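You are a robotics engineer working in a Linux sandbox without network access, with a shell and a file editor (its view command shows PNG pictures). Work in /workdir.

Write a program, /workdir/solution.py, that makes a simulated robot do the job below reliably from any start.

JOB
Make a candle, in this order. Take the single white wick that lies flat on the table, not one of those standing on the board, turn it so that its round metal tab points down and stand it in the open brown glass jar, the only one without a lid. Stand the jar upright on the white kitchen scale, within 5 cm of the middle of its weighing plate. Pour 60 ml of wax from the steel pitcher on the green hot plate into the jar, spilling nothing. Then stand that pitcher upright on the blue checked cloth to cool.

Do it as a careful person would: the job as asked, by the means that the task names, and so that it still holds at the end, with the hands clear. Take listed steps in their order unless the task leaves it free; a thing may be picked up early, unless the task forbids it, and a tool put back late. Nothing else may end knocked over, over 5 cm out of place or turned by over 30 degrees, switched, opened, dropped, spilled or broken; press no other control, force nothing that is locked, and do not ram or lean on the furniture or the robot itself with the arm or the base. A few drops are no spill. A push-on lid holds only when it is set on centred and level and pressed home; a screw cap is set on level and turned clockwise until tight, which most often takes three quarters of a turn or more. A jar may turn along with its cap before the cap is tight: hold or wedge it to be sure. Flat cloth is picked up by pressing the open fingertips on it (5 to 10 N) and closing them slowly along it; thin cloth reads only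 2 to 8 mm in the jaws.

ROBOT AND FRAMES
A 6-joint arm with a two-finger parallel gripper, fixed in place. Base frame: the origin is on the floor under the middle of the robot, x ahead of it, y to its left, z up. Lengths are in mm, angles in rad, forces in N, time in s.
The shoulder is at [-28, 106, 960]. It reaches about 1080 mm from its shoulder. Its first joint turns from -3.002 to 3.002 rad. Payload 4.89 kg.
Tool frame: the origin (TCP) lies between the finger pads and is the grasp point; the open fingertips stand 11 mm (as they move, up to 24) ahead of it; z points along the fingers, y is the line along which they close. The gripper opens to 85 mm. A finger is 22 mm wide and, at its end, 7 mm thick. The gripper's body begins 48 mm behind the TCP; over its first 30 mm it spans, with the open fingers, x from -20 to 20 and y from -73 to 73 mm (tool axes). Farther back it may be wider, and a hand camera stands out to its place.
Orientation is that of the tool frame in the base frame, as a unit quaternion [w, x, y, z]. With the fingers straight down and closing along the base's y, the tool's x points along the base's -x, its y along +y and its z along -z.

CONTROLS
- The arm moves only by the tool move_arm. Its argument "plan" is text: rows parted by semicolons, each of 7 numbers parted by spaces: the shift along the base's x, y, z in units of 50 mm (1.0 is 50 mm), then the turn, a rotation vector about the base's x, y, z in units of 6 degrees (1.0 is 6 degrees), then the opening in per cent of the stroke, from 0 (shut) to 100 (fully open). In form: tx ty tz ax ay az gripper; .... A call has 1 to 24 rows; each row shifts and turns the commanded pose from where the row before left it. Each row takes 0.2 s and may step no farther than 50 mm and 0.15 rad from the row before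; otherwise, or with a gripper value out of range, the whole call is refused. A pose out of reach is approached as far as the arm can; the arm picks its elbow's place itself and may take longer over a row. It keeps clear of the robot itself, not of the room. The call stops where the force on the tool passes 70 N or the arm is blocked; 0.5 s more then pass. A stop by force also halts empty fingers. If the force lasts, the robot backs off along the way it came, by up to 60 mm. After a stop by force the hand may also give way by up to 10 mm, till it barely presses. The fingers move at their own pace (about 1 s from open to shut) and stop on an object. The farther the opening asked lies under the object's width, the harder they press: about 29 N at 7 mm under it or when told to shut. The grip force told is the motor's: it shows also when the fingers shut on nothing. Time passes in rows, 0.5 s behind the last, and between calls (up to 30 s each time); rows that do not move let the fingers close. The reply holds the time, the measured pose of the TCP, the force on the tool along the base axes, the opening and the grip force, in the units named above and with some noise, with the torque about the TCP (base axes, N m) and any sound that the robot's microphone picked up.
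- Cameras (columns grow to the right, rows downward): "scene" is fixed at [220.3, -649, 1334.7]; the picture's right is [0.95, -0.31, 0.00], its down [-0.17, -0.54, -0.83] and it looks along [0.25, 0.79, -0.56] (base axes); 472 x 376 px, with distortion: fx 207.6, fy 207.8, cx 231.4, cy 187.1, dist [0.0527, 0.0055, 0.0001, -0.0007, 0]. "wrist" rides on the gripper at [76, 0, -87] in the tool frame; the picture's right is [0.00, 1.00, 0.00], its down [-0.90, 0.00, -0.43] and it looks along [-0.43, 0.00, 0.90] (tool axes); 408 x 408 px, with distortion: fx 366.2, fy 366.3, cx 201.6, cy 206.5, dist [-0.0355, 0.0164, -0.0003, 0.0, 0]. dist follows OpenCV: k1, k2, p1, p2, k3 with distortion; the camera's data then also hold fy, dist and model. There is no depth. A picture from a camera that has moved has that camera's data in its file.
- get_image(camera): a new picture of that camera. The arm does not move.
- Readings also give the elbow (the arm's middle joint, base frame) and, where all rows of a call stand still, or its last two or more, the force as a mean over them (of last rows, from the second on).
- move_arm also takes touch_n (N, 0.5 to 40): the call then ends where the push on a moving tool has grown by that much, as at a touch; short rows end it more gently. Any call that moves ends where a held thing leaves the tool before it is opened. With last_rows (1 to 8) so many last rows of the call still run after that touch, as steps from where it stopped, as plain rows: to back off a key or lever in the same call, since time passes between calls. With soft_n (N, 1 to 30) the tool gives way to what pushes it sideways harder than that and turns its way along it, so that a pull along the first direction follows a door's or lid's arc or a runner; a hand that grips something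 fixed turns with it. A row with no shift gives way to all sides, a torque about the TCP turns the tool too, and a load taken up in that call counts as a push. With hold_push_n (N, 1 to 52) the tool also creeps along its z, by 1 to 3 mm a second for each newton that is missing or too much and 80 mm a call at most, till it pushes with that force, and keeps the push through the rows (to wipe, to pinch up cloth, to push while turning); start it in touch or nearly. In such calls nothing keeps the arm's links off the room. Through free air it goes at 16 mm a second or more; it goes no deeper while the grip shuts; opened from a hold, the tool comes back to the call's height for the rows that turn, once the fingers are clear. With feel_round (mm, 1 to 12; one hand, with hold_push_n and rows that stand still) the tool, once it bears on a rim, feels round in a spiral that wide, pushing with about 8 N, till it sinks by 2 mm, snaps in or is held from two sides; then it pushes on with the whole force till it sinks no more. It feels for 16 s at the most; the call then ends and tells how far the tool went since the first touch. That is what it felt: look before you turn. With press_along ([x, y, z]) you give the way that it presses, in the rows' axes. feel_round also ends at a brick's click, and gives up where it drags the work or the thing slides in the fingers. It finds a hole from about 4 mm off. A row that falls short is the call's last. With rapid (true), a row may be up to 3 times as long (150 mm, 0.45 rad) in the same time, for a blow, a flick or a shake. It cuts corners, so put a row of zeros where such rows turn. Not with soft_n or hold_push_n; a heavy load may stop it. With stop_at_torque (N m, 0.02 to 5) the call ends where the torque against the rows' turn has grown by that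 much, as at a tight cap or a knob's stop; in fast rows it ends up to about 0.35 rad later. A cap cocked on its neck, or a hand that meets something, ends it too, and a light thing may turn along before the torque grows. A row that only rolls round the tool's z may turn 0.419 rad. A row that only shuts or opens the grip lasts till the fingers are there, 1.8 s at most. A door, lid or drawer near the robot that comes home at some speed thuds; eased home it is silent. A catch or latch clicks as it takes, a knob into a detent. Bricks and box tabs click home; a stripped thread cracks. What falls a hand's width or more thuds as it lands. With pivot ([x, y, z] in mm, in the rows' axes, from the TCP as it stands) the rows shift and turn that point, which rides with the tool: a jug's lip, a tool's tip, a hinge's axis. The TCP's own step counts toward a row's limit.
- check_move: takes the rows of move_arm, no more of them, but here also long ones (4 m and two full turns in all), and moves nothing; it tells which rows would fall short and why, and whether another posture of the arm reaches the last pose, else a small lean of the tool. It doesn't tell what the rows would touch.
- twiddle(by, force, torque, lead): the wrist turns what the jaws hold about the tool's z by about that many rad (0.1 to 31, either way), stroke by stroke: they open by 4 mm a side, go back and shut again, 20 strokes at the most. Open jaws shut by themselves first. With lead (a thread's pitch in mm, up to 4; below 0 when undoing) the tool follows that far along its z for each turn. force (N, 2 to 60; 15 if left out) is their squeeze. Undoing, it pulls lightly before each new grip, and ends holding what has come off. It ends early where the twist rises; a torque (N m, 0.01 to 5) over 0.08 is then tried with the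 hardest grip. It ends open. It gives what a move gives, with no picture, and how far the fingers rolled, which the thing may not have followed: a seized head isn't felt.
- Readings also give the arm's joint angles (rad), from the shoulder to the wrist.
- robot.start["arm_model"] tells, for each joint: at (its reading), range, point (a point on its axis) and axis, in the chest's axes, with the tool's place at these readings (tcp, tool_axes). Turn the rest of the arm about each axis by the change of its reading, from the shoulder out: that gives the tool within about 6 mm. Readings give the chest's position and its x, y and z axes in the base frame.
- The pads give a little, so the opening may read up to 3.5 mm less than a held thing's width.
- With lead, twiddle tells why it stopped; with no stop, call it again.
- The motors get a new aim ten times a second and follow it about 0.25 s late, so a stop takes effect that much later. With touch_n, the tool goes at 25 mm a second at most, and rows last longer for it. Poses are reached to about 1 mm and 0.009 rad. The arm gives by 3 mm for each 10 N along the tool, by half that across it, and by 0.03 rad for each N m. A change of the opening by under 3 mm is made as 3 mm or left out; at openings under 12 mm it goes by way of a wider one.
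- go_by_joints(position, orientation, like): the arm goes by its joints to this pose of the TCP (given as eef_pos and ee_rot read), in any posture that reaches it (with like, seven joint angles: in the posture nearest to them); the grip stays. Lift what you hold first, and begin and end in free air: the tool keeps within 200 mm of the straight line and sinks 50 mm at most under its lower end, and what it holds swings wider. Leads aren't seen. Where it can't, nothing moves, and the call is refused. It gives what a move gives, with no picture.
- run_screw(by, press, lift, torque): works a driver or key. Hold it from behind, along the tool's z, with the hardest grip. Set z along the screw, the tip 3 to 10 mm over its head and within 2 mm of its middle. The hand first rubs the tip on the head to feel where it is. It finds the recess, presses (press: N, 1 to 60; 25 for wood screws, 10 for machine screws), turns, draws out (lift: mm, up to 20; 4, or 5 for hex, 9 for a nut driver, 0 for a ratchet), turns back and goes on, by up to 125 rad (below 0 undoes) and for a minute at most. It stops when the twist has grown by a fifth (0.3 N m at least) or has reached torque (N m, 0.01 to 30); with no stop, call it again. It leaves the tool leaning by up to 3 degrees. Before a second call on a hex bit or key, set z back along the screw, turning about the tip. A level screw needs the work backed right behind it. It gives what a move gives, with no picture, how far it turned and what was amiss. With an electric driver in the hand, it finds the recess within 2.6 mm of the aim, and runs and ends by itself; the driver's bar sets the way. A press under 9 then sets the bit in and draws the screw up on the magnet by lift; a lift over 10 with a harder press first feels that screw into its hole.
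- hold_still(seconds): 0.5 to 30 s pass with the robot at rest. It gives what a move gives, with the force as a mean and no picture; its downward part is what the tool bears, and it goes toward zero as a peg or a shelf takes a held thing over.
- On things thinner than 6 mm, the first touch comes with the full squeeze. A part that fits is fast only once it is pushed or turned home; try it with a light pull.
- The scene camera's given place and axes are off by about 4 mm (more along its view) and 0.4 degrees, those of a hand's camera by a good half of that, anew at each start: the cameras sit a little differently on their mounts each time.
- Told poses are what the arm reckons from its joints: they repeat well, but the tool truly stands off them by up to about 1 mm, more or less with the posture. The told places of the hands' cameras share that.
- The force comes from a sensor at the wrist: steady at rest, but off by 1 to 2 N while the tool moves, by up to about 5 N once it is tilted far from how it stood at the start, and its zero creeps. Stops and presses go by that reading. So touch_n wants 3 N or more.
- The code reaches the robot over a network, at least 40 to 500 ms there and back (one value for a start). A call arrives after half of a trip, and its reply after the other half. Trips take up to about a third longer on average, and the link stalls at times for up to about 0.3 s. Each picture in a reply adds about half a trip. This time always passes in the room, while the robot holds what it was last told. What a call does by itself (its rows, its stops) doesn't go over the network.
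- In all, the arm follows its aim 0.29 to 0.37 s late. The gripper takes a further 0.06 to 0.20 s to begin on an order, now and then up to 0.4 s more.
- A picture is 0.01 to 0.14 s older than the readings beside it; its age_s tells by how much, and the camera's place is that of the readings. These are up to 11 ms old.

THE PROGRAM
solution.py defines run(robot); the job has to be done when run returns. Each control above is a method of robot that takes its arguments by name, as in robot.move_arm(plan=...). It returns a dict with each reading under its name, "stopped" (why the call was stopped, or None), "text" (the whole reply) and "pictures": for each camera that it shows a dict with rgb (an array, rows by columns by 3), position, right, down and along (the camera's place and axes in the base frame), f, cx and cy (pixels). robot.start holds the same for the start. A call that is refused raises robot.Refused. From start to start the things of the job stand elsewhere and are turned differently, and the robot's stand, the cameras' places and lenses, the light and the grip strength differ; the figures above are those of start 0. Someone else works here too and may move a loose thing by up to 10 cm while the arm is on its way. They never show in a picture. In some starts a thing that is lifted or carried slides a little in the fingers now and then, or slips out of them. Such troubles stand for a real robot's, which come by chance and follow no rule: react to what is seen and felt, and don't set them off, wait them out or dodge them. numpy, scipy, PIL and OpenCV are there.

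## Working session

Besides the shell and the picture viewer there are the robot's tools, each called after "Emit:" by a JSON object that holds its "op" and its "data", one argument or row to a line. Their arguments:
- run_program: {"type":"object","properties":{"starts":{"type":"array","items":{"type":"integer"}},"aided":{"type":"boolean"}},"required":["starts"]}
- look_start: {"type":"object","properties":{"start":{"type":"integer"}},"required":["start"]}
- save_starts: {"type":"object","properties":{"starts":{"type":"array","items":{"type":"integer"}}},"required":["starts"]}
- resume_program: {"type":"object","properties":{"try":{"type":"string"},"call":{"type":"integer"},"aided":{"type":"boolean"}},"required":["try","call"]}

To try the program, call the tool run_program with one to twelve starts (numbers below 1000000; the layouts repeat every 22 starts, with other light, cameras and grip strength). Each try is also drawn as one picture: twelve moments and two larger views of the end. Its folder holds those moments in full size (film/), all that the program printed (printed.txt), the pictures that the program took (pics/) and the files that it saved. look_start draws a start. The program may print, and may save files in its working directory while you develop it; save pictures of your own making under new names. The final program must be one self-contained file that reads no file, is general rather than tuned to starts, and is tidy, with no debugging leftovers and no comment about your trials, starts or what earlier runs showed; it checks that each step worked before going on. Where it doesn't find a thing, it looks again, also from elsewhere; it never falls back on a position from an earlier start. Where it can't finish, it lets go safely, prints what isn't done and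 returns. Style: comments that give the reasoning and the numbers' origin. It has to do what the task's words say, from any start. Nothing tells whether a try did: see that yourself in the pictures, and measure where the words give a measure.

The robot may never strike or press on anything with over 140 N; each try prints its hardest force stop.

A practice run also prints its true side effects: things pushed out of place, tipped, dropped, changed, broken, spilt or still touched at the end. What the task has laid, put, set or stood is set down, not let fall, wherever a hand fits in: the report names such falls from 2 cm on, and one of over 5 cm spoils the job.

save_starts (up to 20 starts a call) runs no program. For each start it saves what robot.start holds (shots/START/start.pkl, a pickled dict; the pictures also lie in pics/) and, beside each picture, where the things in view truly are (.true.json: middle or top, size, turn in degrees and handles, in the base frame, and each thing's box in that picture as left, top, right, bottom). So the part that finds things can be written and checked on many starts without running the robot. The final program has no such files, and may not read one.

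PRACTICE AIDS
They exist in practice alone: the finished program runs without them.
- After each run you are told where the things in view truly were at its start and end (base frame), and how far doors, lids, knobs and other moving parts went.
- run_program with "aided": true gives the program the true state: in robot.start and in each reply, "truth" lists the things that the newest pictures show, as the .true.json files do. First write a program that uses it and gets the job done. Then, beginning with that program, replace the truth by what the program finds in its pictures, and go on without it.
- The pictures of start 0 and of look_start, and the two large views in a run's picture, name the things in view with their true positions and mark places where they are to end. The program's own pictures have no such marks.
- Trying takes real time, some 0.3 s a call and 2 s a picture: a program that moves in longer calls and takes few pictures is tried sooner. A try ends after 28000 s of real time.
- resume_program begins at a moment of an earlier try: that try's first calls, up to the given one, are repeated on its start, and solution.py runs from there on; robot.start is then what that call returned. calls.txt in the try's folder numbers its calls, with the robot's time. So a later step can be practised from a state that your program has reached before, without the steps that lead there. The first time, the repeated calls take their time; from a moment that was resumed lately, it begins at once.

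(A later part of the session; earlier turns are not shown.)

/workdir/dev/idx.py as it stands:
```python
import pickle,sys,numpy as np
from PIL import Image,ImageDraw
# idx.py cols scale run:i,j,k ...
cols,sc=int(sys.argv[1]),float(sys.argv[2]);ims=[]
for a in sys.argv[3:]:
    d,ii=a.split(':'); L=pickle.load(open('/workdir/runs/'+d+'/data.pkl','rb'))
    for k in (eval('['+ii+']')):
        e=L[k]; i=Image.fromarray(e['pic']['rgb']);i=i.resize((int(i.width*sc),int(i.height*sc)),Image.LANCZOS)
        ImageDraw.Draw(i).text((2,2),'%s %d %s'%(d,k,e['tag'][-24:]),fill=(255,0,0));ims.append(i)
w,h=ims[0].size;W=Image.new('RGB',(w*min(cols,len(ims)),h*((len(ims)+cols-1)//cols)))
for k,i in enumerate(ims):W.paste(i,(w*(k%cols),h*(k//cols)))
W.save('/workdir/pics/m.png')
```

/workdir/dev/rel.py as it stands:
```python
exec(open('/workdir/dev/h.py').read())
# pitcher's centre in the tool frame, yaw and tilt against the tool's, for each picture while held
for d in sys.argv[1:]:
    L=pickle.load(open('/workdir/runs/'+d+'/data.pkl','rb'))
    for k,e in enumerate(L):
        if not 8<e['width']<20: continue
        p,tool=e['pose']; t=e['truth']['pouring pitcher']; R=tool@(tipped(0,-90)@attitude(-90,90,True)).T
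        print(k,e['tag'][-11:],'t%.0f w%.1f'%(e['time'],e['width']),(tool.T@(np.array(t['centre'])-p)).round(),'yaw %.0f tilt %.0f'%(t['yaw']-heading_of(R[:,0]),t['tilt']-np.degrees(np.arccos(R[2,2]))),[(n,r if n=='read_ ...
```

Emit:
{"op": "resume_program", "data": {
  "try": "042_start21",
  "call": 100,
  "aided": true
}}

```text
start 21: the program ran to its end; ended at 1608 s after 454 calls; force stops 0; side effects: spilled 150 ml or g; the machine was left at fault (fault pitcher); something was spilt; picture: runs/044_start21/film.png
truly, at the start (base frame, mm): waxed wick middle [445.0, 56.0, 745.0], turned -90.0 degrees; candle jar middle [407.0, 275.0, 783.0], turned -56.0 degrees; kitchen scale pan top [728.0, 440.0, 758.0], turned -90.0 degrees; pouring pitcher middle [988.0, 27.0, 871.0], turned 175.0 degrees; cleaning cloth middle [650.0, -287.0, 741.0], its own corners [[515.0, -165.0, 741.0], [529.0, -421.0, 741.0], [784.0, -410.0, 741.0], [773.0, -151.0, 742.0]], 100% lying open; teaspoon middle [610.0, -70.0, 747.0], turned -80.0 degrees; petal bowl middle [720.0, -60.0, 768.0], turned -90.0 degrees; spray bottle middle [930.0, -370.0, 875.0], turned 110.0 degrees
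truly, at the end (base frame, mm): candle jar middle [748.0, 440.0, 801.0], turned -135.0 degrees; kitchen scale pan top [728.0, 440.0, 758.0], turned -90.0 degrees; pouring pitcher middle [914.0, 50.0, 871.0], turned 82.0 degrees; cleaning cloth middle [650.0, -287.0, 741.0], its own corners [[515.0, -165.0, 741.0], [529.0, -421.0, 741.0], [784.0, -410.0, 741.0], [773.0, -151.0, 742.0]], 100% lying open; hot plate middle [970.0, 60.0, 777.0], turned -90.0 degrees; heat dial middle [844.0, 60.0, 771.0], turned to 0.0 degrees (shut 0.0, open 150.0); pouring pitcher middle [989.0, 288.0, 797.0], turned 30.0 degrees
truly, parts that move: heat dial turns from 0 (shut) to 150 (open) degrees: 0 at the start, 0 to 0 on the way, 0 at the end; kitchen scale tare button slides from 0 (shut) to 2 (open) mm: -0 at the start, -0 to -0 on the way, -0 at the end; spray bottle trigger turns from 0 (shut) to 20 (open) degrees: -0 at the start, -0 to -0 on the way, -0 at the end; dial turns from 0 (shut) to 355 (open) degrees: 0 at the start, 0 to 0 on the way, 0 at the end
196>52.5 | 196>56.0 | 198>59.5 | 230>61.1 | 233>62.4 | 235>63.5 | 235>64.7 | 236>65.8 | 236>66.8 | 236>67.9 | 236>68.9 | 236>70.0 | 236>71.1 | 236>72.1 | 236>73.2 | 236>74.3 | 236>75.3 | 236>76.4 | 236>77.5 | 236>78.5 | 238>79.4 | 238>80.3 | 240>81.1 | 239>81.9 | 240>82.6 | 241>83.3 | 240>84.0 | 241>84.7 | Trouble (pour 60 ml of wax): no more wax comes | Trouble (pour 60 ml of wax): not found: jar | Trouble (pour 60 ml of wax): not found: jar | Not done: pour 60 ml of wax; stand the pitcher on the cloth | pics 99 zoom 1.022 lean [3] |
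```

```bash
cd /workdir; python dev/rel.py 044_start21
```

```text
11 h.look_past t275 w12.9 [-36.  44.   8.] yaw -1 tilt 3 [('read_scale', 196), ('find_jar', [747.2, 441.3, 758.0])]
12 follow_slip t284 w12.4 [-38.  44.  -0.] yaw -4 tilt 3 []
13 h.look_past t313 w13.6 [-38.  44.  -8.] yaw -5 tilt 3 [('read_scale', 196), ('find_jar', [746.4, 440.8, 758.0])]
14 follow_slip t322 w13.6 [-37.  44.  -8.] yaw -4 tilt 3 []
15 h.look_past t352 w10.8 [-36.  47. -16.] yaw -3 tilt 7 [('read_scale', 198), ('find_jar', [747.4, 441.1, 758.0])]
16 follow_slip t361 w10.8 [-36.  47. -16.] yaw -3 tilt 8 []
17 h.look_past t393 w10.8 [-36.  47. -17.] yaw -3 tilt 7 [('read_scale', 230), ('find_jar', [752.8, 442.1, 758.0])]
18 follow_slip t402 w10.8 [-36.  47. -17.] yaw -3 tilt 7 []
19 h.look_past t435 w10.8 [-36.  46. -17.] yaw -3 tilt 7 [('read_scale', 233), ('find_jar', [752.8, 442.3, 758.0])]
20 follow_slip t443 w10.8 [-36.  46. -17.] yaw -2 tilt 7 []
21 h.look_past t476 w10.8 [-36.  47. -17.] yaw -3 tilt 7 [('read_scale', 235), ('find_jar', [753.0, 442.5, 758.0])]
22 follow_slip t485 w10.8 [-36.  47. -17.] yaw -2 tilt 7 []
23 h.look_past t518 w10.8 [-37.  47. -17.] yaw -3 tilt 7 [('read_scale', 235), ('find_jar', [752.8, 442.1, 758.0])]
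24 follow_slip t527 w10.8 [-35.  46. -17.] yaw -2 tilt 7 []
25 h.look_past t560 w10.8 [-36.  46. -17.] yaw -2 tilt 7 [('read_scale', 236), ('find_jar', [752.6, 442.1, 758.0])]
26 follow_slip t568 w10.8 [-36.  46. -17.] yaw -2 tilt 7 []
27 h.look_past t602 w10.8 [-36.  46. -18.] yaw -2 tilt 7 [('read_scale', 236), ('find_jar', [753.4, 442.1, 758.0])]
28 follow_slip t610 w10.8 [-37.  46. -18.] yaw -2 tilt 7 []
29 h.look_past t644 w10.8 [-36.  46. -17.] yaw -1 tilt 6 [('read_scale', 236), ('find_jar', [753.4, 442.3, 758.0])]
30 follow_slip t652 w10.8 [-37.  46. -17.] yaw -2 tilt 6 []
31 h.look_past t686 w10.8 [-37.  46. -18.] yaw -2 tilt 6 [('read_scale', 236), ('find_jar', [752.2, 441.9, 758.0])]
32 follow_slip t695 w10.8 [-36.  46. -18.] yaw -2 tilt 6 []
33 h.look_past t729 w10.8 [-37.  47. -18.] yaw -1 tilt 6 [('read_scale', 236), ('find_jar', [753.4, 442.1, 758.0])]
34 follow_slip t737 w10.8 [-36.  45. -18.] yaw -1 tilt 6 []
35 h.look_past t771 w10.3 [-37.  46. -18.] yaw -1 tilt 6 [('read_scale', 236), ('find_jar', [751.7, 441.9, 758.0])]
36 follow_slip t780 w10.3 [-37.  46. -18.] yaw -1 tilt 6 []
37 h.look_past t814 w10.3 [-37.  45. -17.] yaw -1 tilt 6 [('read_scale', 236), ('find_jar', [753.2, 442.3, 758.0])]
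38 follow_slip t823 w10.3 [-37.  46. -18.] yaw -0 tilt 5 []
39 h.look_past t857 w10.3 [-36.  46. -18.] yaw -1 tilt 6 [('read_scale', 236), ('find_jar', [751.8, 441.6, 758.0])]
40 follow_slip t866 w10.3 [-37.  46. -18.] yaw -1 tilt 6 []
41 h.look_past t900 w10.3 [-37.  46. -18.] yaw -1 tilt 6 [('read_scale', 236), ('find_jar', [753.6, 441.9, 758.0])]
42 follow_slip t908 w10.3 [-37.  46. -18.] yaw -0 tilt 6 []
43 h.look_past t943 w10.3 [-37.  46. -18.] yaw -1 tilt 5 [('read_scale', 236), ('find_jar', [753.6, 442.3, 758.0])]
44 follow_slip t951 w10.3 [-37.  45. -18.] yaw -1 tilt 5 []
45 h.look_past t986 w10.3 [-37.  46. -19.] yaw 0 tilt 5 [('read_scale', 236), ('find_jar', [752.6, 442.3, 758.0])]
46 follow_slip t994 w10.3 [-37.  45. -18.] yaw 0 tilt 5 []
47 h.look_past t1029 w10.3 [-37.  45. -18.] yaw 0 tilt 5 [('read_scale', 236), ('find_jar', [752.8, 442.3, 758.0])]
48 follow_slip t1038 w10.3 [-37.  46. -19.] yaw 0 tilt 5 []
49 h.look_past t1072 w10.3 [-37.  44. -18.] yaw 0 tilt 5 [('read_scale', 236), ('find_jar', [753.2, 442.3, 758.0])]
50 follow_slip t1081 w10.3 [-37.  45. -18.] yaw 1 tilt 5 []
51 h.look_past t1116 w10.3 [-37.  45. -19.] yaw 0 tilt 4 [('read_scale', 687), ('find_jar', [753.2, 442.1, 758.0])]
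52 h.look_past t1123 w10.3 [-38.  45. -18.] yaw 0 tilt 5 [('read_scale', 238), ('find_jar', [753.2, 441.9, 758.0])]
53 follow_slip t1132 w10.3 [-37.  45. -18.] yaw 1 tilt 5 []
54 h.look_past t1167 w9.9 [-37.  45. -19.] yaw 0 tilt 4 [('read_scale', 238), ('find_jar', [753.6, 442.5, 758.0])]
55 follow_slip t1176 w9.9 [-37.  45. -19.] yaw 1 tilt 5 []
56 h.look_past t1211 w9.9 [-37.  45. -19.] yaw 1 tilt 4 [('read_scale', 240), ('find_jar', [753.0, 442.3, 758.0])]
57 follow_slip t1219 w9.9 [-37.  44. -18.] yaw 1 tilt 5 []
58 h.look_past t1254 w9.9 [-38.  45. -19.] yaw 1 tilt 4 [('read_scale', 469), ('find_jar', [753.5, 441.9, 758.0])]
59 h.look_past t1262 w9.9 [-37.  45. -18.] yaw 1 tilt 4 [('read_scale', 239), ('find_jar', [752.0, 441.9, 758.0])]
60 follow_slip t1270 w9.9 [-37.  45. -19.] yaw 1 tilt 4 []
61 h.look_past t1306 w9.9 [-37.  45. -20.] yaw 2 tilt 4 [('read_scale', 240), ('find_jar', [753.9, 442.1, 758.0])]
62 follow_slip t1314 w9.9 [-38.  44. -19.] yaw 2 tilt 4 []
63 h.look_past t1350 w9.9 [-37.  45. -19.] yaw 1 tilt 4 [('read_scale', 241), ('find_jar', [752.8, 441.9, 758.0])]
64 follow_slip t1358 w9.9 [-38.  44. -19.] yaw 1 tilt 3 []
65 h.look_past t1394 w9.9 [-37.  44. -19.] yaw 2 tilt 3 [('read_scale', 240), ('find_jar', [752.6, 442.3, 758.0])]
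66 follow_slip t1402 w9.9 [-37.  44. -20.] yaw 1 tilt 4 []
67 h.look_past t1438 w9.9 [-37.  44. -19.] yaw 2 tilt 3 [('read_scale', 241), ('find_jar', [753.2, 441.9, 758.0])]
68 follow_slip t1446 w9.9 [-37.  44. -19.] yaw 2 tilt 4 []
69 h.look_past t1482 w9.9 [-37.  45. -20.] yaw 2 tilt 3 [('read_scale', 242), ('find_jar', [753.6, 441.9, 758.0])]
70 follow_slip t1495 w9.9 [-38.  44. -19.] yaw 2 tilt 5 []
```

```bash
cd /workdir; python dev/idx.py 3 1.1 044_start21:10,11,12,14,16,58
```

```text
(no output)
```

View /workdir/pics/m.png

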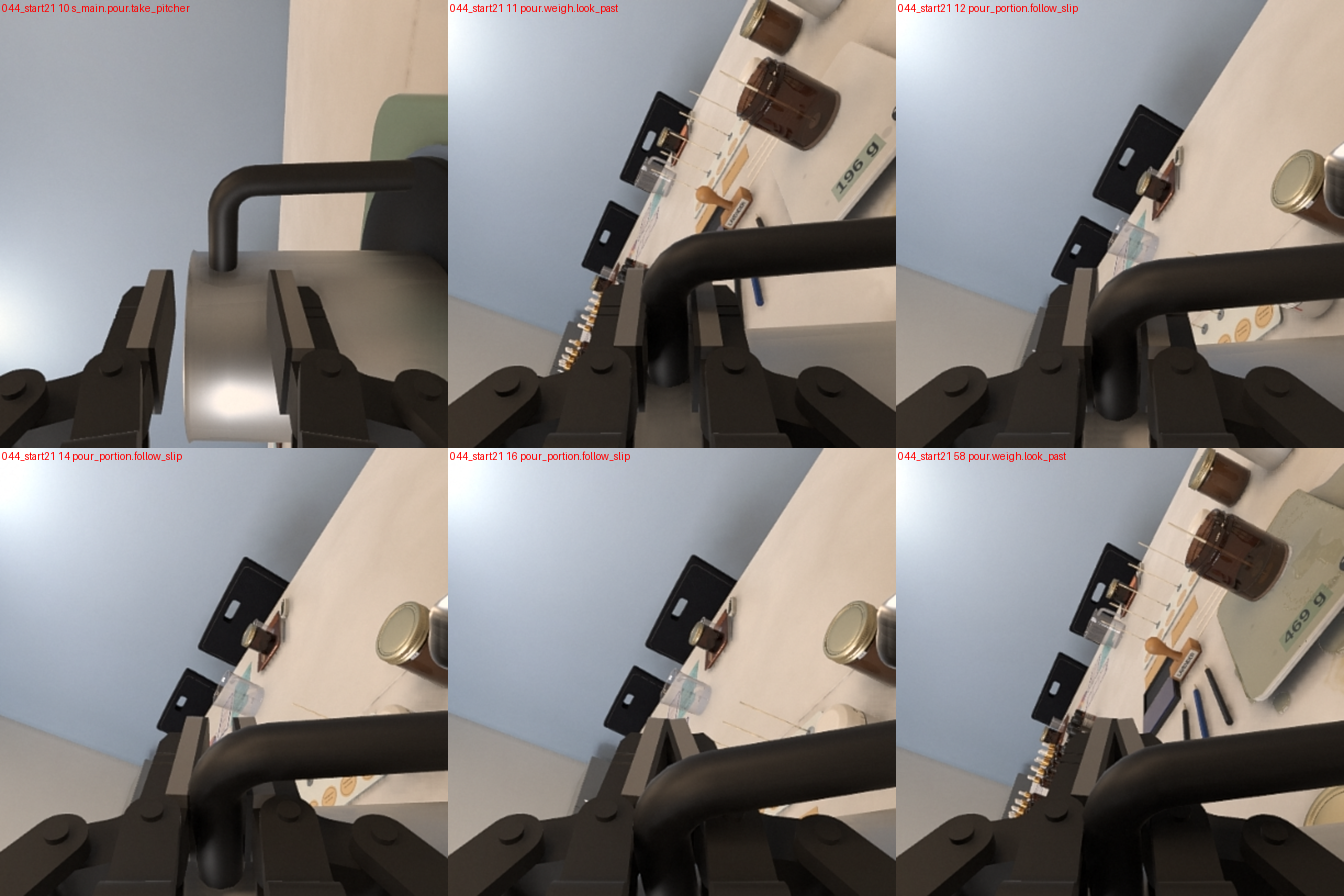

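```bash
cd /workdir; ls; ls dev; wc -l dev/p*.py; cat dev/build.sh; cat dev/p1_geom.py
```

```text
__pycache__
dev
pics
runs
shots
solution.py
start0
tab.py
tab2.py
base.py
build.sh
cam.py
collect.py
dbg.py
dbg_wrap.py
exp1.py
exp1d.py
exp2.py
exp3.py
from_pour.py
h.py
hh.py
idx.py
kin.py
last.sh
ls.py
m1.py
m2.py
m3.py
mkglyph.py
mkglyph2.py
mont.py
moves.py
old
p1_geom.py
p2_view.py
p3_find.py
p4_pitcher.py
p5_scale.py
p6_misc.py
p7_look.py
p8_hold.py
p9_job.py
rel.py
res.py
rod
show.py
t0.py
t1.py
t10.py
t11.py
t12.py
t13.py
t14.py
t15.py
t16.py
t17.py
t18.py
t19.py
t2.py
t20.py
t21.py
t22.py
t23.py
t24.py
t25.py
t26.py
t27.py
t3.py
t4.py
t5.py
t6.py
t7.py
t8.py
t9.py
tags.py
turnplan.py
  266 dev/p1_geom.py
  144 dev/p2_view.py
  192 dev/p3_find.py
  101 dev/p4_pitcher.py
   86 dev/p5_scale.py
   31 dev/p6_misc.py
   92 dev/p7_look.py
   95 dev/p8_hold.py
  406 dev/p9_job.py
 1413 total
cd /workdir/dev; cat p1_geom.py p2_view.py p3_find.py p5_scale.py p6_misc.py p4_pitcher.py p7_look.py p8_hold.py p9_job.py "$@" > ../solution.py; python -m py_compile ../solution.py && wc -l ../solution.py
from collections import namedtuple
from itertools import cycle, product

import cv2
import numpy as np
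from scipy.optimize import least_squares
from scipy.spatial.transform import Rotation

UP = np.array([0.0, 0.0, 1.0])

# ---------------------------------------------------------------------------------------------
# Geometry.  Lengths are in mm; angles are in degrees, except for the arm's joints.
# ---------------------------------------------------------------------------------------------


class Trouble(Exception):
    """A step could not be done; the text says what is wrong."""


def unit(v):
    return v / (np.linalg.norm(v, axis=-1, keepdims=True) + 1e-12)


def wrap(angle):
    return (angle + 180.0) % 360.0 - 180.0


def way(heading):
    """Level unit vector that points along a heading."""
    return np.array([np.cos(np.radians(heading)), np.sin(np.radians(heading)), 0.0])


def heading_of(v):
    return float(np.degrees(np.arctan2(v[1], v[0])))


def level(p, z):
    """The point above or below p at height z."""
    return np.array([p[0], p[1], z], float)


def apart(a, b):
    """Distance on the table's plane."""
    return float(np.hypot(a[0] - b[0], a[1] - b[1]))


def spin(vector):
    return Rotation.from_rotvec(vector, degrees=True).as_matrix()


def turn_between(rot_a, rot_b):
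    return Rotation.from_matrix(rot_b @ rot_a.T).as_rotvec(degrees=True)


def attitude(heading, lean, camera_on_top=False):
    """Tool orientation whose fingers lean from straight down towards a heading.

    The jaws close level, across the heading.  The camera rides on the lower side of the
    leaning hand, or on the upper one.
    """
    down = np.diag([1.0, -1.0, -1.0] if camera_on_top else [-1.0, 1.0, -1.0])
    return spin([0, 0, heading]) @ spin([0, -lean, 0]) @ down


class Kinematics:
    """Closed-form model of the arm, elbow up, with the lengths that the robot tells."""

    def __init__(self, start):
        model = start["arm_model"]
        moving = [0, 1, 3, 4, 5, 6]                      # the third listed joint is fixed
        point, axis = np.array(model["point"])[moving], np.array(model["axis"])[moving]
        self.limits = np.array(model["range"])[moving]
        self.base = point[0] + start["chest position"]
        self.upper_arm = np.linalg.norm(np.cross(point[2] - point[1], axis[1]))
        self.forearm = np.linalg.norm(np.cross(point[3] - point[2], axis[1]))
        self.offset = (point[4] - point[0]) @ axis[1]
        self.wrist = (point[4] - point[5]) @ axis[4]
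        self.tool = (np.array(model["tcp"]) - point[4]) @ axis[5]

    def pose(self, q):
        out = way(np.degrees(q[0]))
        side = np.cross(UP, out)
        upper, fore, link = (np.sin(a) * out + np.cos(a) * UP
                             for a in (q[1], q[1] + q[2], q[1] + q[2] - q[3] + np.pi / 2))
        z = np.cross(side, link) * np.sin(q[4]) + side * np.cos(q[4])
        y = np.cross(link, z) * np.cos(q[5]) + link * np.sin(q[5])
        p = (self.base + self.upper_arm * upper + self.forearm * fore + self.offset * side
             + self.wrist * link + self.tool * z)
        return p, np.column_stack([np.cross(y, z), y, z])

    def joints(self, p, rot, flipped=False):
        """Joint angles for a pose, or None when it lies out of reach.

        Behind a level hand the forearm ends 100 mm lower than the tool; flipped, 100 mm higher.
        """
        sign = -1 if flipped else 1
        z, y = rot[:, 2], rot[:, 1]
        centre = p - self.tool * z - self.base
        radius = np.hypot(centre[0], centre[1])
        if radius <= self.offset:
            return None
        turret = np.arctan2(centre[1], centre[0]) - np.arcsin(self.offset / radius)
        out = way(np.degrees(turret))
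        side = np.cross(UP, out)
        link = sign * unit(np.cross(z, side))
        a, b = (centre - self.wrist * link) @ out, (centre - self.wrist * link)[2]
        bend = ((a * a + b * b - self.upper_arm ** 2 - self.forearm ** 2)
                / (2 * self.upper_arm * self.forearm))
        if abs(bend) > 1:
            return None
        elbow = np.arccos(bend)
        shoulder = np.arctan2(a, b) - np.arctan2(self.forearm * np.sin(elbow),
                                                 self.upper_arm + self.forearm * bend)
        nod = shoulder + elbow + np.pi / 2 - np.arctan2(link @ out, link[2])
        middle = self.limits[3].mean()
        nod = (nod - middle + np.pi) % (2 * np.pi) - np.pi + middle
        return np.array([turret, shoulder, elbow, nod, sign * np.arccos(np.clip(z @ side, -1, 1)),
                         np.arctan2(link @ y, np.cross(link, z) @ y)])

    def slack(self, poses, flipped=False):
        """Least room (rad) to a joint's end or a singular posture; negative if not doable."""
        least = np.inf
        for p, rot in poses:
            q = self.joints(p, rot, flipped)
            if q is None:
                return -1.0
            room = np.minimum(q - self.limits[:, 0], self.limits[:, 1] - q)
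            # Near a stretched elbow or a straight wrist, small steps need large joint turns.
            least = min(least, room.min(), q[2] - 0.15, np.arcsin(abs(np.sin(q[4]))) - 0.25)
            # An upper arm that leans back meets the robot's body, soonest when reaching left.
            least = min(least, q[1] + np.interp(q[0], [0.3, 0.6], [0.6, 0.35]))
        return least


# ---------------------------------------------------------------------------------------------
# The hand
# ---------------------------------------------------------------------------------------------

CAMERA_AT = np.array([76.0, 0.0, -87.0])      # wrist camera in the tool frame, as specified
CAMERA_LEAN = 25.5                            # it looks this much towards the fingers
STROKE = 85.0                                 # widest opening
TIP = 24.0                                    # how far nearly shut fingertips pass the TCP
PAD = 11.0                                    # half a finger's width
FLIP_HEIGHT = 1100.0                          # a joint move may sag 50 mm; all things end below 1010
ROW_TIME = 0.2
MAX_ROWS = 24


class Hand:
    """Moves the tool along poses, and keeps the latest readings."""

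    def __init__(self, robot):
        self.robot = robot
        self.model = Kinematics(robot.start)
        self.reading = robot.start
        self.opening = min(self.width, STROKE)
        self.p, self.rot = self.measured()                # the commanded pose
        self.zoom = 1.0                                   # the camera's true over told focal length

    @property
    def width(self):
        return self.reading["width"]

    @property
    def flipped(self):
        return self.reading["joint angles"][5] < 0

    def measured(self):
        w, x, y, z = self.reading["ee_rot"]
        return np.array(self.reading["eef_pos"], float), Rotation.from_quat([x, y, z, w]).as_matrix()

    def _send(self, rows, **options):
        percent = min(100.0, 100.0 * self.opening / STROKE)
        plan = "; ".join(" ".join(f"{v:.5f}" for v in (*(shift / 50), *(turn / 6), percent))
                         for shift, turn in rows)
        self.reading = self.robot.move_arm(plan=plan, **options)

    def _lagging(self):
        """The arm gives by a few mm under load; more than that means a row fell short."""
        p, rot = self.measured()
        return np.linalg.norm(p - self.p) > 9 or np.linalg.norm(turn_between(rot, self.rot)) > 4

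    def follow(self, poses, speed=200.0, turn_speed=40.0, touch=None):
        """Go through poses (mm/s, degrees/s).  With touch (N), tell if something was met."""
        rows, ends = [], []
        p, rot = self.p, self.rot
        for next_p, next_rot in poses:
            shift, turn = next_p - p, turn_between(rot, next_rot)
            count = max(1, int(np.ceil(max(np.linalg.norm(shift) / speed,
                                           np.linalg.norm(turn) / turn_speed) / ROW_TIME - 1e-6)))
            rows += [(shift / count, turn / count)] * count
            ends += [(p + shift * k / count, spin(turn * k / count) @ rot)
                     for k in range(1, count + 1)]
            p, rot = next_p, next_rot
        for first in range(0, len(rows), MAX_ROWS):
            batch = rows[first:first + MAX_ROWS]
            self._send(batch, **({"touch_n": touch} if touch else {}))
            self.p, self.rot = ends[first + len(batch) - 1]
            stopped = self.reading["stopped"]
            if not stopped and self._lagging():
                self.wait(0.8)
            if stopped or self._lagging():
                self.p, self.rot = self.measured()
                if touch and stopped and "force" in stopped:
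                    return True
                raise Trouble(f"the arm stopped short: {stopped or 'out of reach'}")
        return False

    def move(self, p, rot=None, **options):
        return self.follow([(np.asarray(p, float), self.rot if rot is None else rot)], **options)

    def shift(self, by, **options):
        return self.move(self.p + by, **options)

    def lower(self, by, touch):
        """Sink by up to so much, at a creep since stops come late; tell if something was met."""
        return self.shift(-by * UP, speed=10, touch=touch)

    def back_off(self, by):
        self.shift(-by * self.rot[:, 2], speed=75)

    def swing(self, p, rot):
        """Free move with evenly turning joints, which can't run a joint into its end."""
        q_from, q_to = (self.model.joints(*pose, self.flipped) for pose in ((self.p, self.rot), (p, rot)))
        if q_from is None or q_to is None:
            raise Trouble("a pose lies out of reach")
        path = [self.model.pose(q) for q in np.linspace(q_from, q_to, 13)]
        pace = max(max(np.linalg.norm(b[0] - a[0]) / 42, np.linalg.norm(turn_between(a[1], b[1])) / 7.5)
                   for a, b in zip(path, path[1:]))       # just under a row's 50 mm and 0.15 rad
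        floor = min(self.p[2], p[2])
        path = [self.model.pose(q) for q in np.linspace(q_from, q_to, int(12 * pace) + 2)[1:]]
        self.follow([(level(at, max(at[2], floor)), r) for at, r in path], speed=240, turn_speed=42)

    def flip(self, p, rot):
        """Go to a pose with the wrist in its other posture, which only a joint move can do."""
        q = self.model.joints(p, rot, not self.flipped)
        if q is None:
            raise Trouble("a pose lies out of reach")
        x, y, z, w = Rotation.from_matrix(rot).as_quat()
        self.reading = self.robot.go_by_joints(position=p.tolist(), orientation=[w, x, y, z],
                                               like=np.insert(q, 2, 0.0).tolist())
        self.p, self.rot = self.measured()
        if self.reading["stopped"] or self.flipped != (q[4] < 0):
            raise Trouble("the wrist did not flip")

    def travel(self, p, rot, clearance, flipped=False):
        """Rise to a clear height, swing across and come down on a pose."""
        flip = flipped != self.flipped
        if flip:
            clearance = max(clearance, FLIP_HEIGHT)
        if self.p[2] < clearance - 1:
            self.move(level(self.p, clearance))
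        (self.flip if flip else self.swing)(level(p, max(p[2], clearance)), rot)
        if p[2] < clearance or flip:
            self.move(p, rot)

    def set_opening(self, opening):
        self.opening = opening
        self._send([(np.zeros(3), np.zeros(3))] * 2)

    def wait(self, seconds):
        self.reading = self.robot.hold_still(seconds=seconds)

    def view(self):
        picture = self.robot.get_image(camera="wrist")["pictures"]["wrist"]
        return View(picture, self.measured(), self.width, self.zoom)
```

```bash
cd /workdir; cat dev/p8_hold.py dev/p9_job.py
```

```text
# ---------------------------------------------------------------------------------------------
# The pitcher in the hand
# ---------------------------------------------------------------------------------------------

# A level hand takes the handle's upright from the right, with one finger through the handle.
# The top bar then lies over that finger, so the hot pitcher does not hang on friction alone.
HANDLE_OPENING = 30.0
CARRY_TILT = 25.0         # tipped so, its own weight keeps it from swinging round the upright
CARRY_HEIGHT = PAN + WICK_LENGTH + 25         # of its toe: over the wick and the spare pitcher


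def handle_grip(base, heading):
    rot = tipped(heading, -90) @ attitude(-90, 90, True)
    # On the front half of the pads: further back, the fingers would curl round it and lose it.
    return base + spin([0, 0, heading]) @ HANDLE_GRIP - 7 * rot[:, 2], rot


class HeldPitcher:
    """Moves the pitcher by points of its own, and watches how it sits in the jaws."""

    def __init__(self, hand):
        self.hand = hand
        p, tool = handle_grip(np.zeros(3), 0.0)
        self.offset, self.twist = -tool.T @ p, tool.T         # its pose in the tool frame

    def follow_slip(self):
        """Look how it sits; tell if that is well enough to pour.

        The jaws and the top bar leave it free only to slide along the fingers and to swivel.
        """
        view = self.hand.view()
        return True
        p, tool = view.tool
        x = fit_handle(view, p + tool @ self.offset, tool @ self.twist, np.array([1, 4, 2, 6.0]))
        if x is None or not 11 < self.hand.width < 15.5:
            return False
        self.offset, self.twist = swivelled(self.offset, self.twist, x * [0, 1, 0, 1])
        return abs(self.twist[2, 0]) < 0.35                   # 20 degrees of swivel

    def state(self, point):
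        """Where a point of the pitcher is now, then the spout's heading and the tilt."""
        rot = self.hand.rot @ self.twist
        heading = heading_of(np.cross(rot[:, 1], UP))
        return (self.hand.p + self.hand.rot @ self.offset + rot @ point, heading,
                np.degrees(np.arctan2(rot[:, 2] @ way(heading), rot[2, 2])))

    def tool_pose(self, point, at, heading, tilt):
        rot = tipped(heading, tilt)
        tool = rot @ self.twist.T
        return at - rot @ point - tool @ self.offset, tool

    def glide(self, point, at, heading, tilt, slowly=1):
        """Bring a point to a place, starting and ending softly so that the wax doesn't slosh."""
        if self.hand.width < 8:
            raise Trouble("the pitcher has left the jaws")
        self.hand.p, self.hand.rot = self.hand.measured()     # under load, small errors add up
        start, old_heading, old_tilt = self.state(point)
        turn, tip = wrap(heading - old_heading), tilt - old_tilt
        rows = int(np.clip(max(np.linalg.norm(at - start) / 12, abs(turn) / 2, abs(tip) / 1.5)
                           * slowly, 4, MAX_ROWS))
        path = [self.tool_pose(point, start + t * (at - start), old_heading + t * turn,
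                               old_tilt + t * tip)
                for t in (1 - np.cos(np.linspace(0, np.pi, rows + 1)[1:])) / 2]
        if self.hand.model.slack(path, flipped=True) < 0:
            raise Trouble("the pitcher's way lies out of reach")
        self.hand.follow(path, speed=240)

    def carry(self, toe, heading):
        """Carry it above the other things, till its toe is over a place."""
        start, old_heading, _ = self.state(TOE)
        if start[2] < CARRY_HEIGHT - 5:
            self.glide(TOE, level(start, CARRY_HEIGHT), old_heading, CARRY_TILT)
        self.glide(TOE, level(toe, CARRY_HEIGHT), heading, CARRY_TILT)

    def look_past(self, target, heading, distance):
        """A picture with a place at its lower right, where pitcher and fingers don't hide it."""
        p, tool = self.tool_pose(TOE, np.zeros(3), heading, CARRY_TILT)
        toe = target - p - tool @ (CAMERA_AT + distance * unit(np.array([-0.3, 0.46, 0.96])))
        self.carry(toe, heading)
        self.glide(TOE, toe, heading, CARRY_TILT)
        return self.hand.view()

    def set_down(self, base, heading):
        """Stand it on a place, feeling for the surface, and draw the finger out of the handle."""
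        toe = base + TOE[0] * way(heading)
        self.carry(toe, heading)
        self.glide(TOE, toe + 30 * UP, heading, 0)
        self.follow_slip()
        self.glide(TOE, toe + 10 * UP, heading, 0)
        if not self.hand.lower(25, touch=5):
            raise Trouble("the pitcher met nothing to stand on")
        self.hand.set_opening(HANDLE_OPENING)
        self.hand.back_off(50)


# ---------------------------------------------------------------------------------------------
# The job
# ---------------------------------------------------------------------------------------------

WAX_ML, WAX_DENSITY = 60.0, 0.88              # molten soy wax weighs 0.88 g/ml
DRY_TILT = 49.0           # nothing runs out below this tilt, even with the pitcher half full
GRAMS_PER_DEGREE = 12.0   # most that further tilt pours: about the surface's area times its lever

WICK_LEAN = 42.0          # the hand's lean when it takes the wick, with the camera on top
WICK_SLANT = 52.0         # the cord's slant in the hand: 90 - 42, and 4 as its tab props it up
WICK_OPENING = 24.0

JAR_LEAN, JAR_GRIP_HEIGHT = 45.0, 55.0        # on the body, with the palm clear of the wick
JAR_BEYOND_MIDDLE = 20.0  # on the plate, away from the display, so the pitcher won't hide that


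def wick_grip(at, heading, lean):
    """Pose with the pads' lowest corner on the table at a place."""
    rot = attitude(heading, lean, True)
    return level(at, TABLE) - rot @ [-PAD if lean else 0, 0, TIP], rot


def rim_pinch(base, heading, side):
    """Pose with the pitcher's wall between the jaws, 17 mm down, at its left or right side."""
    rot = attitude(heading, 45)
    corner = base + way(heading + 90 * side) * (PITCHER_RADIUS - 1) + (PITCHER_HEIGHT - 17) * UP
    return corner - rot @ [PAD, 0, TIP], rot


class Job:
    def __init__(self, robot):
        self.hand = Hand(robot)
        self.model = self.hand.model
        self.eyes = Lookout(self.hand)
        self.put_back = None              # how to set down what the hand holds
        self.pitcher = None
        self.wick_taken = False
        self.grams = self.empty_grams = None

    def room(self, pose, rise=0.0):
        p, rot = pose
        return self.model.slack([(p, rot), (p + rise * UP, rot)])

    def locate(self, name):
        self.hand.opening = STROKE                        # open fingers hide the least
        return self.eyes.locate(name)

    def grip(self, name, least, most):
        self.hand.set_opening(0)
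        if not least < self.hand.width < most:
            raise Trouble(f"the jaws missed the {name}")

    def let_go(self):
        """Set down what is held, and take the hand up and away."""
        put_back, self.put_back = self.put_back, None
        if put_back and self.hand.width > 1:
            try:
                put_back()
            except Trouble:
                if not self.hand.shift((TABLE + 20 - self.hand.p[2]) * UP, speed=25, touch=5):
                    raise
        self.pitcher = None
        if self.hand.opening < self.hand.width + 5:
            self.hand.set_opening(min(STROKE, self.hand.width + 22))
        if self.hand.p[2] < HIGH:
            self.hand.back_off(20)
            self.hand.move(level(self.hand.p, HIGH), speed=120)

    # ----- The wick -----

    def stand_wick(self):
        jar, view = self.locate("jar")
        # A lens can be a few per cent off its told focal length; the jar's known size shows it.
        self.hand.zoom *= fit_jar(view, jar.at)[1]
        self.eyes.survey(THINGS)
        if self.wick_taken and wick_lean(view, jar.at) is not None:
            return
        self.place_wick(self.take_wick())
        jar, view = self.locate("jar")
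        if wick_lean(view, jar.at) is None:
            raise Trouble("the wick is not in the jar")

    def take_wick(self):
        """Pinch its free end with a leaning hand, which can then swing the tab downwards."""
        hand = self.hand

        def end_grip(middle, heading):
            return wick_grip(middle - (WICK_FREE - WICK_LENGTH / 2) * way(heading), heading, WICK_LEAN)

        wick, _ = self.locate("wick")
        if self.room(end_grip(wick.at, wick.heading), 200) < 0.06:
            turns = [turn for turn in range(-180, 181, 10)
                     if self.room(end_grip(wick.at, wick.heading + turn), 200) > 0.15]
            if not turns:
                raise Trouble("the wick lies out of reach")
            self.turn_wick(wick, min(turns, key=abs))
            wick, _ = self.locate("wick")
        p, rot = end_grip(wick.at, wick.heading)
        hand.opening = WICK_OPENING
        hand.travel(p + 35 * UP, rot, TABLE + 200)
        again = find_wick(hand.view(), wick.at)
        if again is None or apart(again.at, wick.at) > 12:
            raise Trouble("the wick is no longer where it was")
        p, rot = end_grip(again.at, again.heading)
        self.pinch_on_table(p, rot)
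        first = find_held_wick(hand.view(), WICK_SLANT)

        def put_back():
            hand.travel(p + 8 * UP, rot, HIGH)
            hand.lower(12, touch=4)

        self.put_back, self.wick_taken = put_back, True
        hand.shift(60 * UP, speed=100)
        return WICK_SLANT if first is None else first[0]

    def pinch_on_table(self, p, rot):
        """The cord is 2.3 mm thick, so the fingertips feel for the table before they close."""
        self.hand.move(p + 8 * UP, rot, speed=60)
        if not self.hand.lower(16, touch=4):
            raise Trouble("the fingers did not meet the table")
        self.grip("wick", 1.2, 4.5)

    def turn_wick(self, wick, turn):
        """Turn it flat on the table by its middle, to where the wrist can lean along it."""
        hand = self.hand
        heading = max((wick.heading, wick.heading + 180), key=lambda heading: min(
            self.room(wick_grip(wick.at, heading + t * turn, 0), 200) for t in np.linspace(0, 1, 9)))
        p, rot = wick_grip(wick.at, heading, 0)
        hand.opening = WICK_OPENING
        hand.travel(p + 60 * UP, rot, TABLE + 200)
        again = find_wick(hand.view(), wick.at)
        if again is None or apart(again.at, wick.at) > 12:
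            raise Trouble("the wick is no longer where it was")
        self.pinch_on_table(p, rot)
        hand.shift(5 * UP, speed=25)
        hand.follow([(hand.p, attitude(heading + t * turn, 0, True)) for t in (0.5, 1)])
        hand.shift(-5 * UP, speed=15)
        hand.set_opening(WICK_OPENING)
        hand.shift(60 * UP)

    def jar_heading(self, jar):
        """The side from which the hand, camera below, best reaches the jar and the air over it."""
        def ease(heading):
            rot = attitude(heading, JAR_LEAN)
            grip = jar + JAR_GRIP_HEIGHT * UP
            return min(0.6, self.room((grip, rot), 200), self.room((grip - 100 * rot[:, 2], rot)))

        bearing = heading_of(jar - self.model.base)
        return max(bearing + np.arange(-90, 91, 10), key=lambda h: ease(h) - 0.002 * abs(h - bearing))

    def place_wick(self, first_slant):
        hand = self.hand
        for _ in range(3):
            jar = self.eyes.resting("jar")
            heading = self.jar_heading(jar)
            hand.travel(jar - 40 * way(heading) + 250 * UP, attitude(heading, 15), TABLE + 240)
            found = find_jar(hand.view(), jar)
            if found is None:
                self.eyes.locate("jar")
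                continue
            self.eyes.known["jar"] = found
            if apart(found.at, jar) < 20:
                break
        else:
            raise Trouble("the jar was not where it had been seen")
        jar = found.at

        def hang(height, slant, sighted):
            """Pose with the cord plumb and the tab, as the camera sees it, over the jar's middle."""
            rot = attitude(heading, slant)
            tab = WICK_GRIP + [0, sighted[1], 0] + spin([0, sighted[0], 0]) @ (WICK_FREE * UP)
            cord = WICK_GRIP + spin([0, slant, 0]) @ (WICK_FREE * UP)
            return level(jar - rot @ tab, jar[2] + height - (rot @ cord)[2]), rot

        above = JAR_HEIGHT + 25
        hand.move(*hang(above, WICK_SLANT, (first_slant, 0)))
        sighted = find_held_wick(hand.view(), first_slant)
        if sighted is None:
            sighted = first_slant, 0
        slant = WICK_SLANT + sighted[0] - first_slant
        hand.move(*hang(above, slant, sighted))
        # The glass floor is about 5 mm thick; the last 25 mm above it are felt for.
        if hand.move(*hang(30, slant, sighted), speed=25, touch=3):
            raise Trouble("the wick caught on the jar")
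        if not hand.lower(45, touch=3):
            raise Trouble("the wick did not meet the jar's floor")
        hand.set_opening(WICK_OPENING)
        self.put_back = None
        hand.back_off(90)

    # ----- The jar -----

    def jar_to_scale(self):
        scale, _ = self.locate("scale")
        goal = scale.at + JAR_BEYOND_MIDDLE * way(scale.heading)
        jar, _ = self.locate("jar")
        if apart(jar.at, goal) > 10:
            self.move_jar(jar.at, goal)
        self.check_jar()

    def move_jar(self, jar, goal):
        hand = self.hand
        rot = attitude(self.jar_heading(jar), JAR_LEAN)
        grip = jar + JAR_GRIP_HEIGHT * UP
        hand.travel(grip - 100 * rot[:, 2], rot, TABLE + 220)
        again = find_jar(hand.view(), jar)
        if again is None or apart(again.at, jar) > 16:
            raise Trouble("the jar is no longer where it was")
        # From here the camera tells well how far the jar stands to the side, but not how far off.
        hand.move(grip + rot[:, 1] * ((again.at - jar) @ rot[:, 1]), speed=70)
        self.grip("jar", 62, 74)
        # Low over the scale's edge, so that little can happen if the jar should slip.
        height = PAN + 22 + JAR_GRIP_HEIGHT

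        def carry(to, rot):
            hand.move(level(hand.p, height), speed=30)
            start, turn = hand.p, turn_between(hand.rot, rot)
            hand.follow([(start + t * (level(to, height) - start), spin((t - 1) * turn) @ rot)
                         for t in (1 - np.cos(np.linspace(0, np.pi, MAX_ROWS + 1)[1:])) / 2])
            if not hand.lower(height - to[2] - JAR_GRIP_HEIGHT + 8, touch=4):
                raise Trouble("the jar met nothing to stand on")

        self.put_back = lambda: carry(jar, rot)
        carry(goal, attitude(self.jar_heading(goal), JAR_LEAN))
        hand.set_opening(STROKE)
        self.put_back = None
        self.eyes.known["jar"] = Sighting(goal, 0.0, 1.0)
        hand.back_off(100)

    def check_jar(self):
        """See that the jar stands near the plate's middle, wick in it; give the weight shown."""
        scale, view = self.locate("scale")
        grams = read_scale(view, scale)
        jar, view = self.locate("jar")
        if apart(jar.at, scale.at) > 42 or not grams:
            raise Trouble("the jar does not stand near the middle of the scale")
        if self.empty_grams is None and wick_lean(view, jar.at) is None:
            raise Trouble("the wick is not in the jar")
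        self.grams = grams

    # ----- The pitcher -----

    def spout_heading(self, at):
        """The arm has most room when the level hand points 15 degrees right of straight out."""
        return heading_of(at - self.model.base) + 75

    def take_pitcher(self):
        hand = self.hand
        for _ in range(5):
            pitcher, _ = self.locate("pitcher")
            p, rot = handle_grip(pitcher.at, pitcher.heading)
            before = p - 65 * rot[:, 2]
            wanted = self.spout_heading(pitcher.at)
            if abs(wrap(pitcher.heading - wanted)) < 35 and self.model.slack(
                    [(at, rot) for at in (p, level(p, HIGH), level(before, FLIP_HEIGHT))],
                    flipped=True) > 2 * SAFE_SLACK:
                break
            self.turn_pitcher(pitcher, wanted)
        else:
            raise Trouble("the pitcher's handle could not be turned to the hand")
        hand.opening = HANDLE_OPENING
        hand.travel(before, rot, HIGH, flipped=True)
        x = fit_handle(hand.view(), pitcher.at, tipped(pitcher.heading, 0), np.array([6, 3, 2, 3.0]))
        if x is None or np.abs(x).max() > 12:
            raise Trouble("the pitcher is no longer where it was")
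        # From here the camera tells well where the handle is to the side, but not how far off.
        base, heading = pitcher.at + x[0] * way(pitcher.heading), pitcher.heading
        hand.shift(base - pitcher.at)
        if hand.move(*handle_grip(base, heading), speed=25, touch=5):
            raise Trouble("the fingers met the pitcher")
        self.grip("pitcher's handle", 10, 16)
        self.pitcher = held = HeldPitcher(hand)
        self.put_back = lambda: held.set_down(base, heading)
        hand.shift(15 * UP, speed=15)

    def turn_pitcher(self, pitcher, wanted):
        """Pinch the rim, lift the pitcher a little, and turn its spout towards a heading."""
        hand = self.hand
        goal = pitcher.at
        if pitcher.at[2] == PLATE:
            plate = self.eyes.known["hot plate"].at
            goal = plate - 15 * way(heading_of(plate - self.model.base))
        plans = []
        for side in (1, -1):
            starts, ends = ([h for h in range(-60, 61, 5)
                             if self.room(rim_pinch(at, h, side), 50) > SAFE_SLACK]
                            for at in (pitcher.at, goal))
            # The pinch has to stay clear of the spout and of the handle.
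            plans += [(abs(wrap(wanted - pitcher.heading - end + start))
                       + 0.02 * (abs(start) + abs(end)), side, start, end)
                      for start, end in product(starts, ends)
                      if 50 < abs(wrap(start + 90 * side - pitcher.heading)) < 135]
        if not plans:
            raise Trouble("the pitcher's rim lies out of reach")
        _, side, start, end = min(plans)
        p, rot = rim_pinch(pitcher.at, start, side)
        hand.opening = 32
        hand.travel(p + 40 * UP, rot, HIGH)
        if hand.move(p, speed=25, touch=4):
            raise Trouble("the fingers met the pitcher's rim")
        self.grip("pitcher's rim", 3, 9)
        self.put_back = lambda: hand.lower(12, touch=5)
        hand.shift(5 * UP, speed=15)
        hand.follow([rim_pinch(pitcher.at + t * (goal - pitcher.at) + 5 * UP,
                               start + t * (end - start), side)
                     for t in np.linspace(0, 1, abs(end - start) // 4 + 6)[1:]])
        hand.lower(9, touch=5)
        hand.set_opening(32)
        self.put_back = None
        self.eyes.known["pitcher"] = pitcher._replace(at=goal)
        hand.shift(40 * UP, speed=60)

    # ----- The wax -----

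    def pour(self):
        """Pour in portions, and read the scale in between: the tipped hand can't see it."""
        if self.grams is None:
            self.jar_to_scale()
        grams, self.grams = self.grams, None
        if self.empty_grams is None:
            self.empty_grams = grams
        goal = self.empty_grams + WAX_ML * WAX_DENSITY
        jar = self.eyes.known["jar"].at
        heading, tilt = self.spout_heading(jar), DRY_TILT
        self.take_pitcher()
        while (grams := self.weigh(jar, heading, grams)) < goal - 2:
            # What stays in the pitcher depends on the tilt alone, so each step adds at most
            # so many grams, and the steps close in on the goal from below.
            tilt += np.clip((goal - grams) / GRAMS_PER_DEGREE, 0.2, 3.5)
            if tilt > 85:
                raise Trouble("no more wax comes")
            self.pour_portion(jar, heading, tilt)
            print(f"{grams}>{tilt:.1f}")
        poured = grams - self.empty_grams
        print(f"Poured {poured} g of wax, which is {poured / WAX_DENSITY:.0f} ml.")

    def weigh(self, jar, heading, before):
        """Read the scale past the held pitcher, and see that the jar still stands in its place."""
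        scale = self.eyes.known["scale"]
        for distance in (380, 400, 430):
            view = self.pitcher.look_past(scale.at - DISPLAY_TO_PAN * way(scale.heading),
                                          heading - 10, distance)
            grams, again = read_scale(view, scale), find_jar(view, jar)
            if again and apart(again.at, jar) < 14 and grams and -3 <= grams - before <= 90:
                return grams
        raise Trouble("the jar and its weight are not as they were")

    def pour_portion(self, jar, heading, tilt):
        pitcher = self.pitcher
        beside = jar - 90 * way(heading)
        pitcher.carry(beside, heading)
        if not pitcher.follow_slip():
            raise Trouble("the pitcher no longer sits right in the jaws")
        lip = jar + (JAR_HEIGHT + 14) * UP - 16 * way(heading)    # in the mouth, short of the wick
        pitcher.glide(LIP, lip, heading, DRY_TILT - 2)
        pitcher.glide(LIP, lip, heading, tilt, slowly=3)
        self.hand.wait(6)                                     # the wax runs on for some seconds
        pitcher.glide(LIP, lip, heading, DRY_TILT - 2)
        self.hand.wait(2)                                     # the last drops fall into the jar
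        pitcher.glide(TOE, level(beside, CARRY_HEIGHT), heading, CARRY_TILT)

    def pitcher_to_cloth(self):
        if self.pitcher is None:
            cloth, _ = self.locate("cloth")
            if apart(self.locate("pitcher")[0].at, cloth.at) < 80:
                return
            self.take_pitcher()
        cloth = self.eyes.known["cloth"].at
        heading = self.spout_heading(cloth)
        again = find_cloth(self.pitcher.look_past(cloth, heading - 5, 520), cloth)
        if again is None:
            raise Trouble("the cloth is no longer where it was")
        if apart(again.at, cloth) > 25:
            cloth = again.at
        self.pitcher.set_down(cloth + UP, heading)
        self.put_back = None
        self.eyes.known["pitcher"] = Sighting(cloth + UP, heading, 1.0)
        self.let_go()
        cloth, view = self.locate("cloth")
        standing = find_pitcher(view, cloth.at + UP)
        if standing is None or apart(standing.at, cloth.at) > 80:
            raise Trouble("the pitcher does not stand on the cloth")


def run(robot):
    job = Job(robot)
    steps = [("stand the wick in the jar", job.stand_wick),
             ("stand the jar on the scale", job.jar_to_scale),
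             ("pour 60 ml of wax", job.pour),
             ("stand the pitcher on the cloth", job.pitcher_to_cloth)]
    troubles = 0
    while steps and troubles < 3:
        try:
            steps[0][1]()
            steps, troubles = steps[1:], 0
        except (Trouble, robot.Refused) as trouble:
            print(f"Trouble ({steps[0][0]}): {trouble}")
            troubles += 1
            try:
                job.let_go()
            except (Trouble, robot.Refused) as trouble:
                print(f"The hand could not get clear: {trouble}")
                break
    print("Not done: " + "; ".join(name for name, _ in steps) if steps else "The candle is made.")
```

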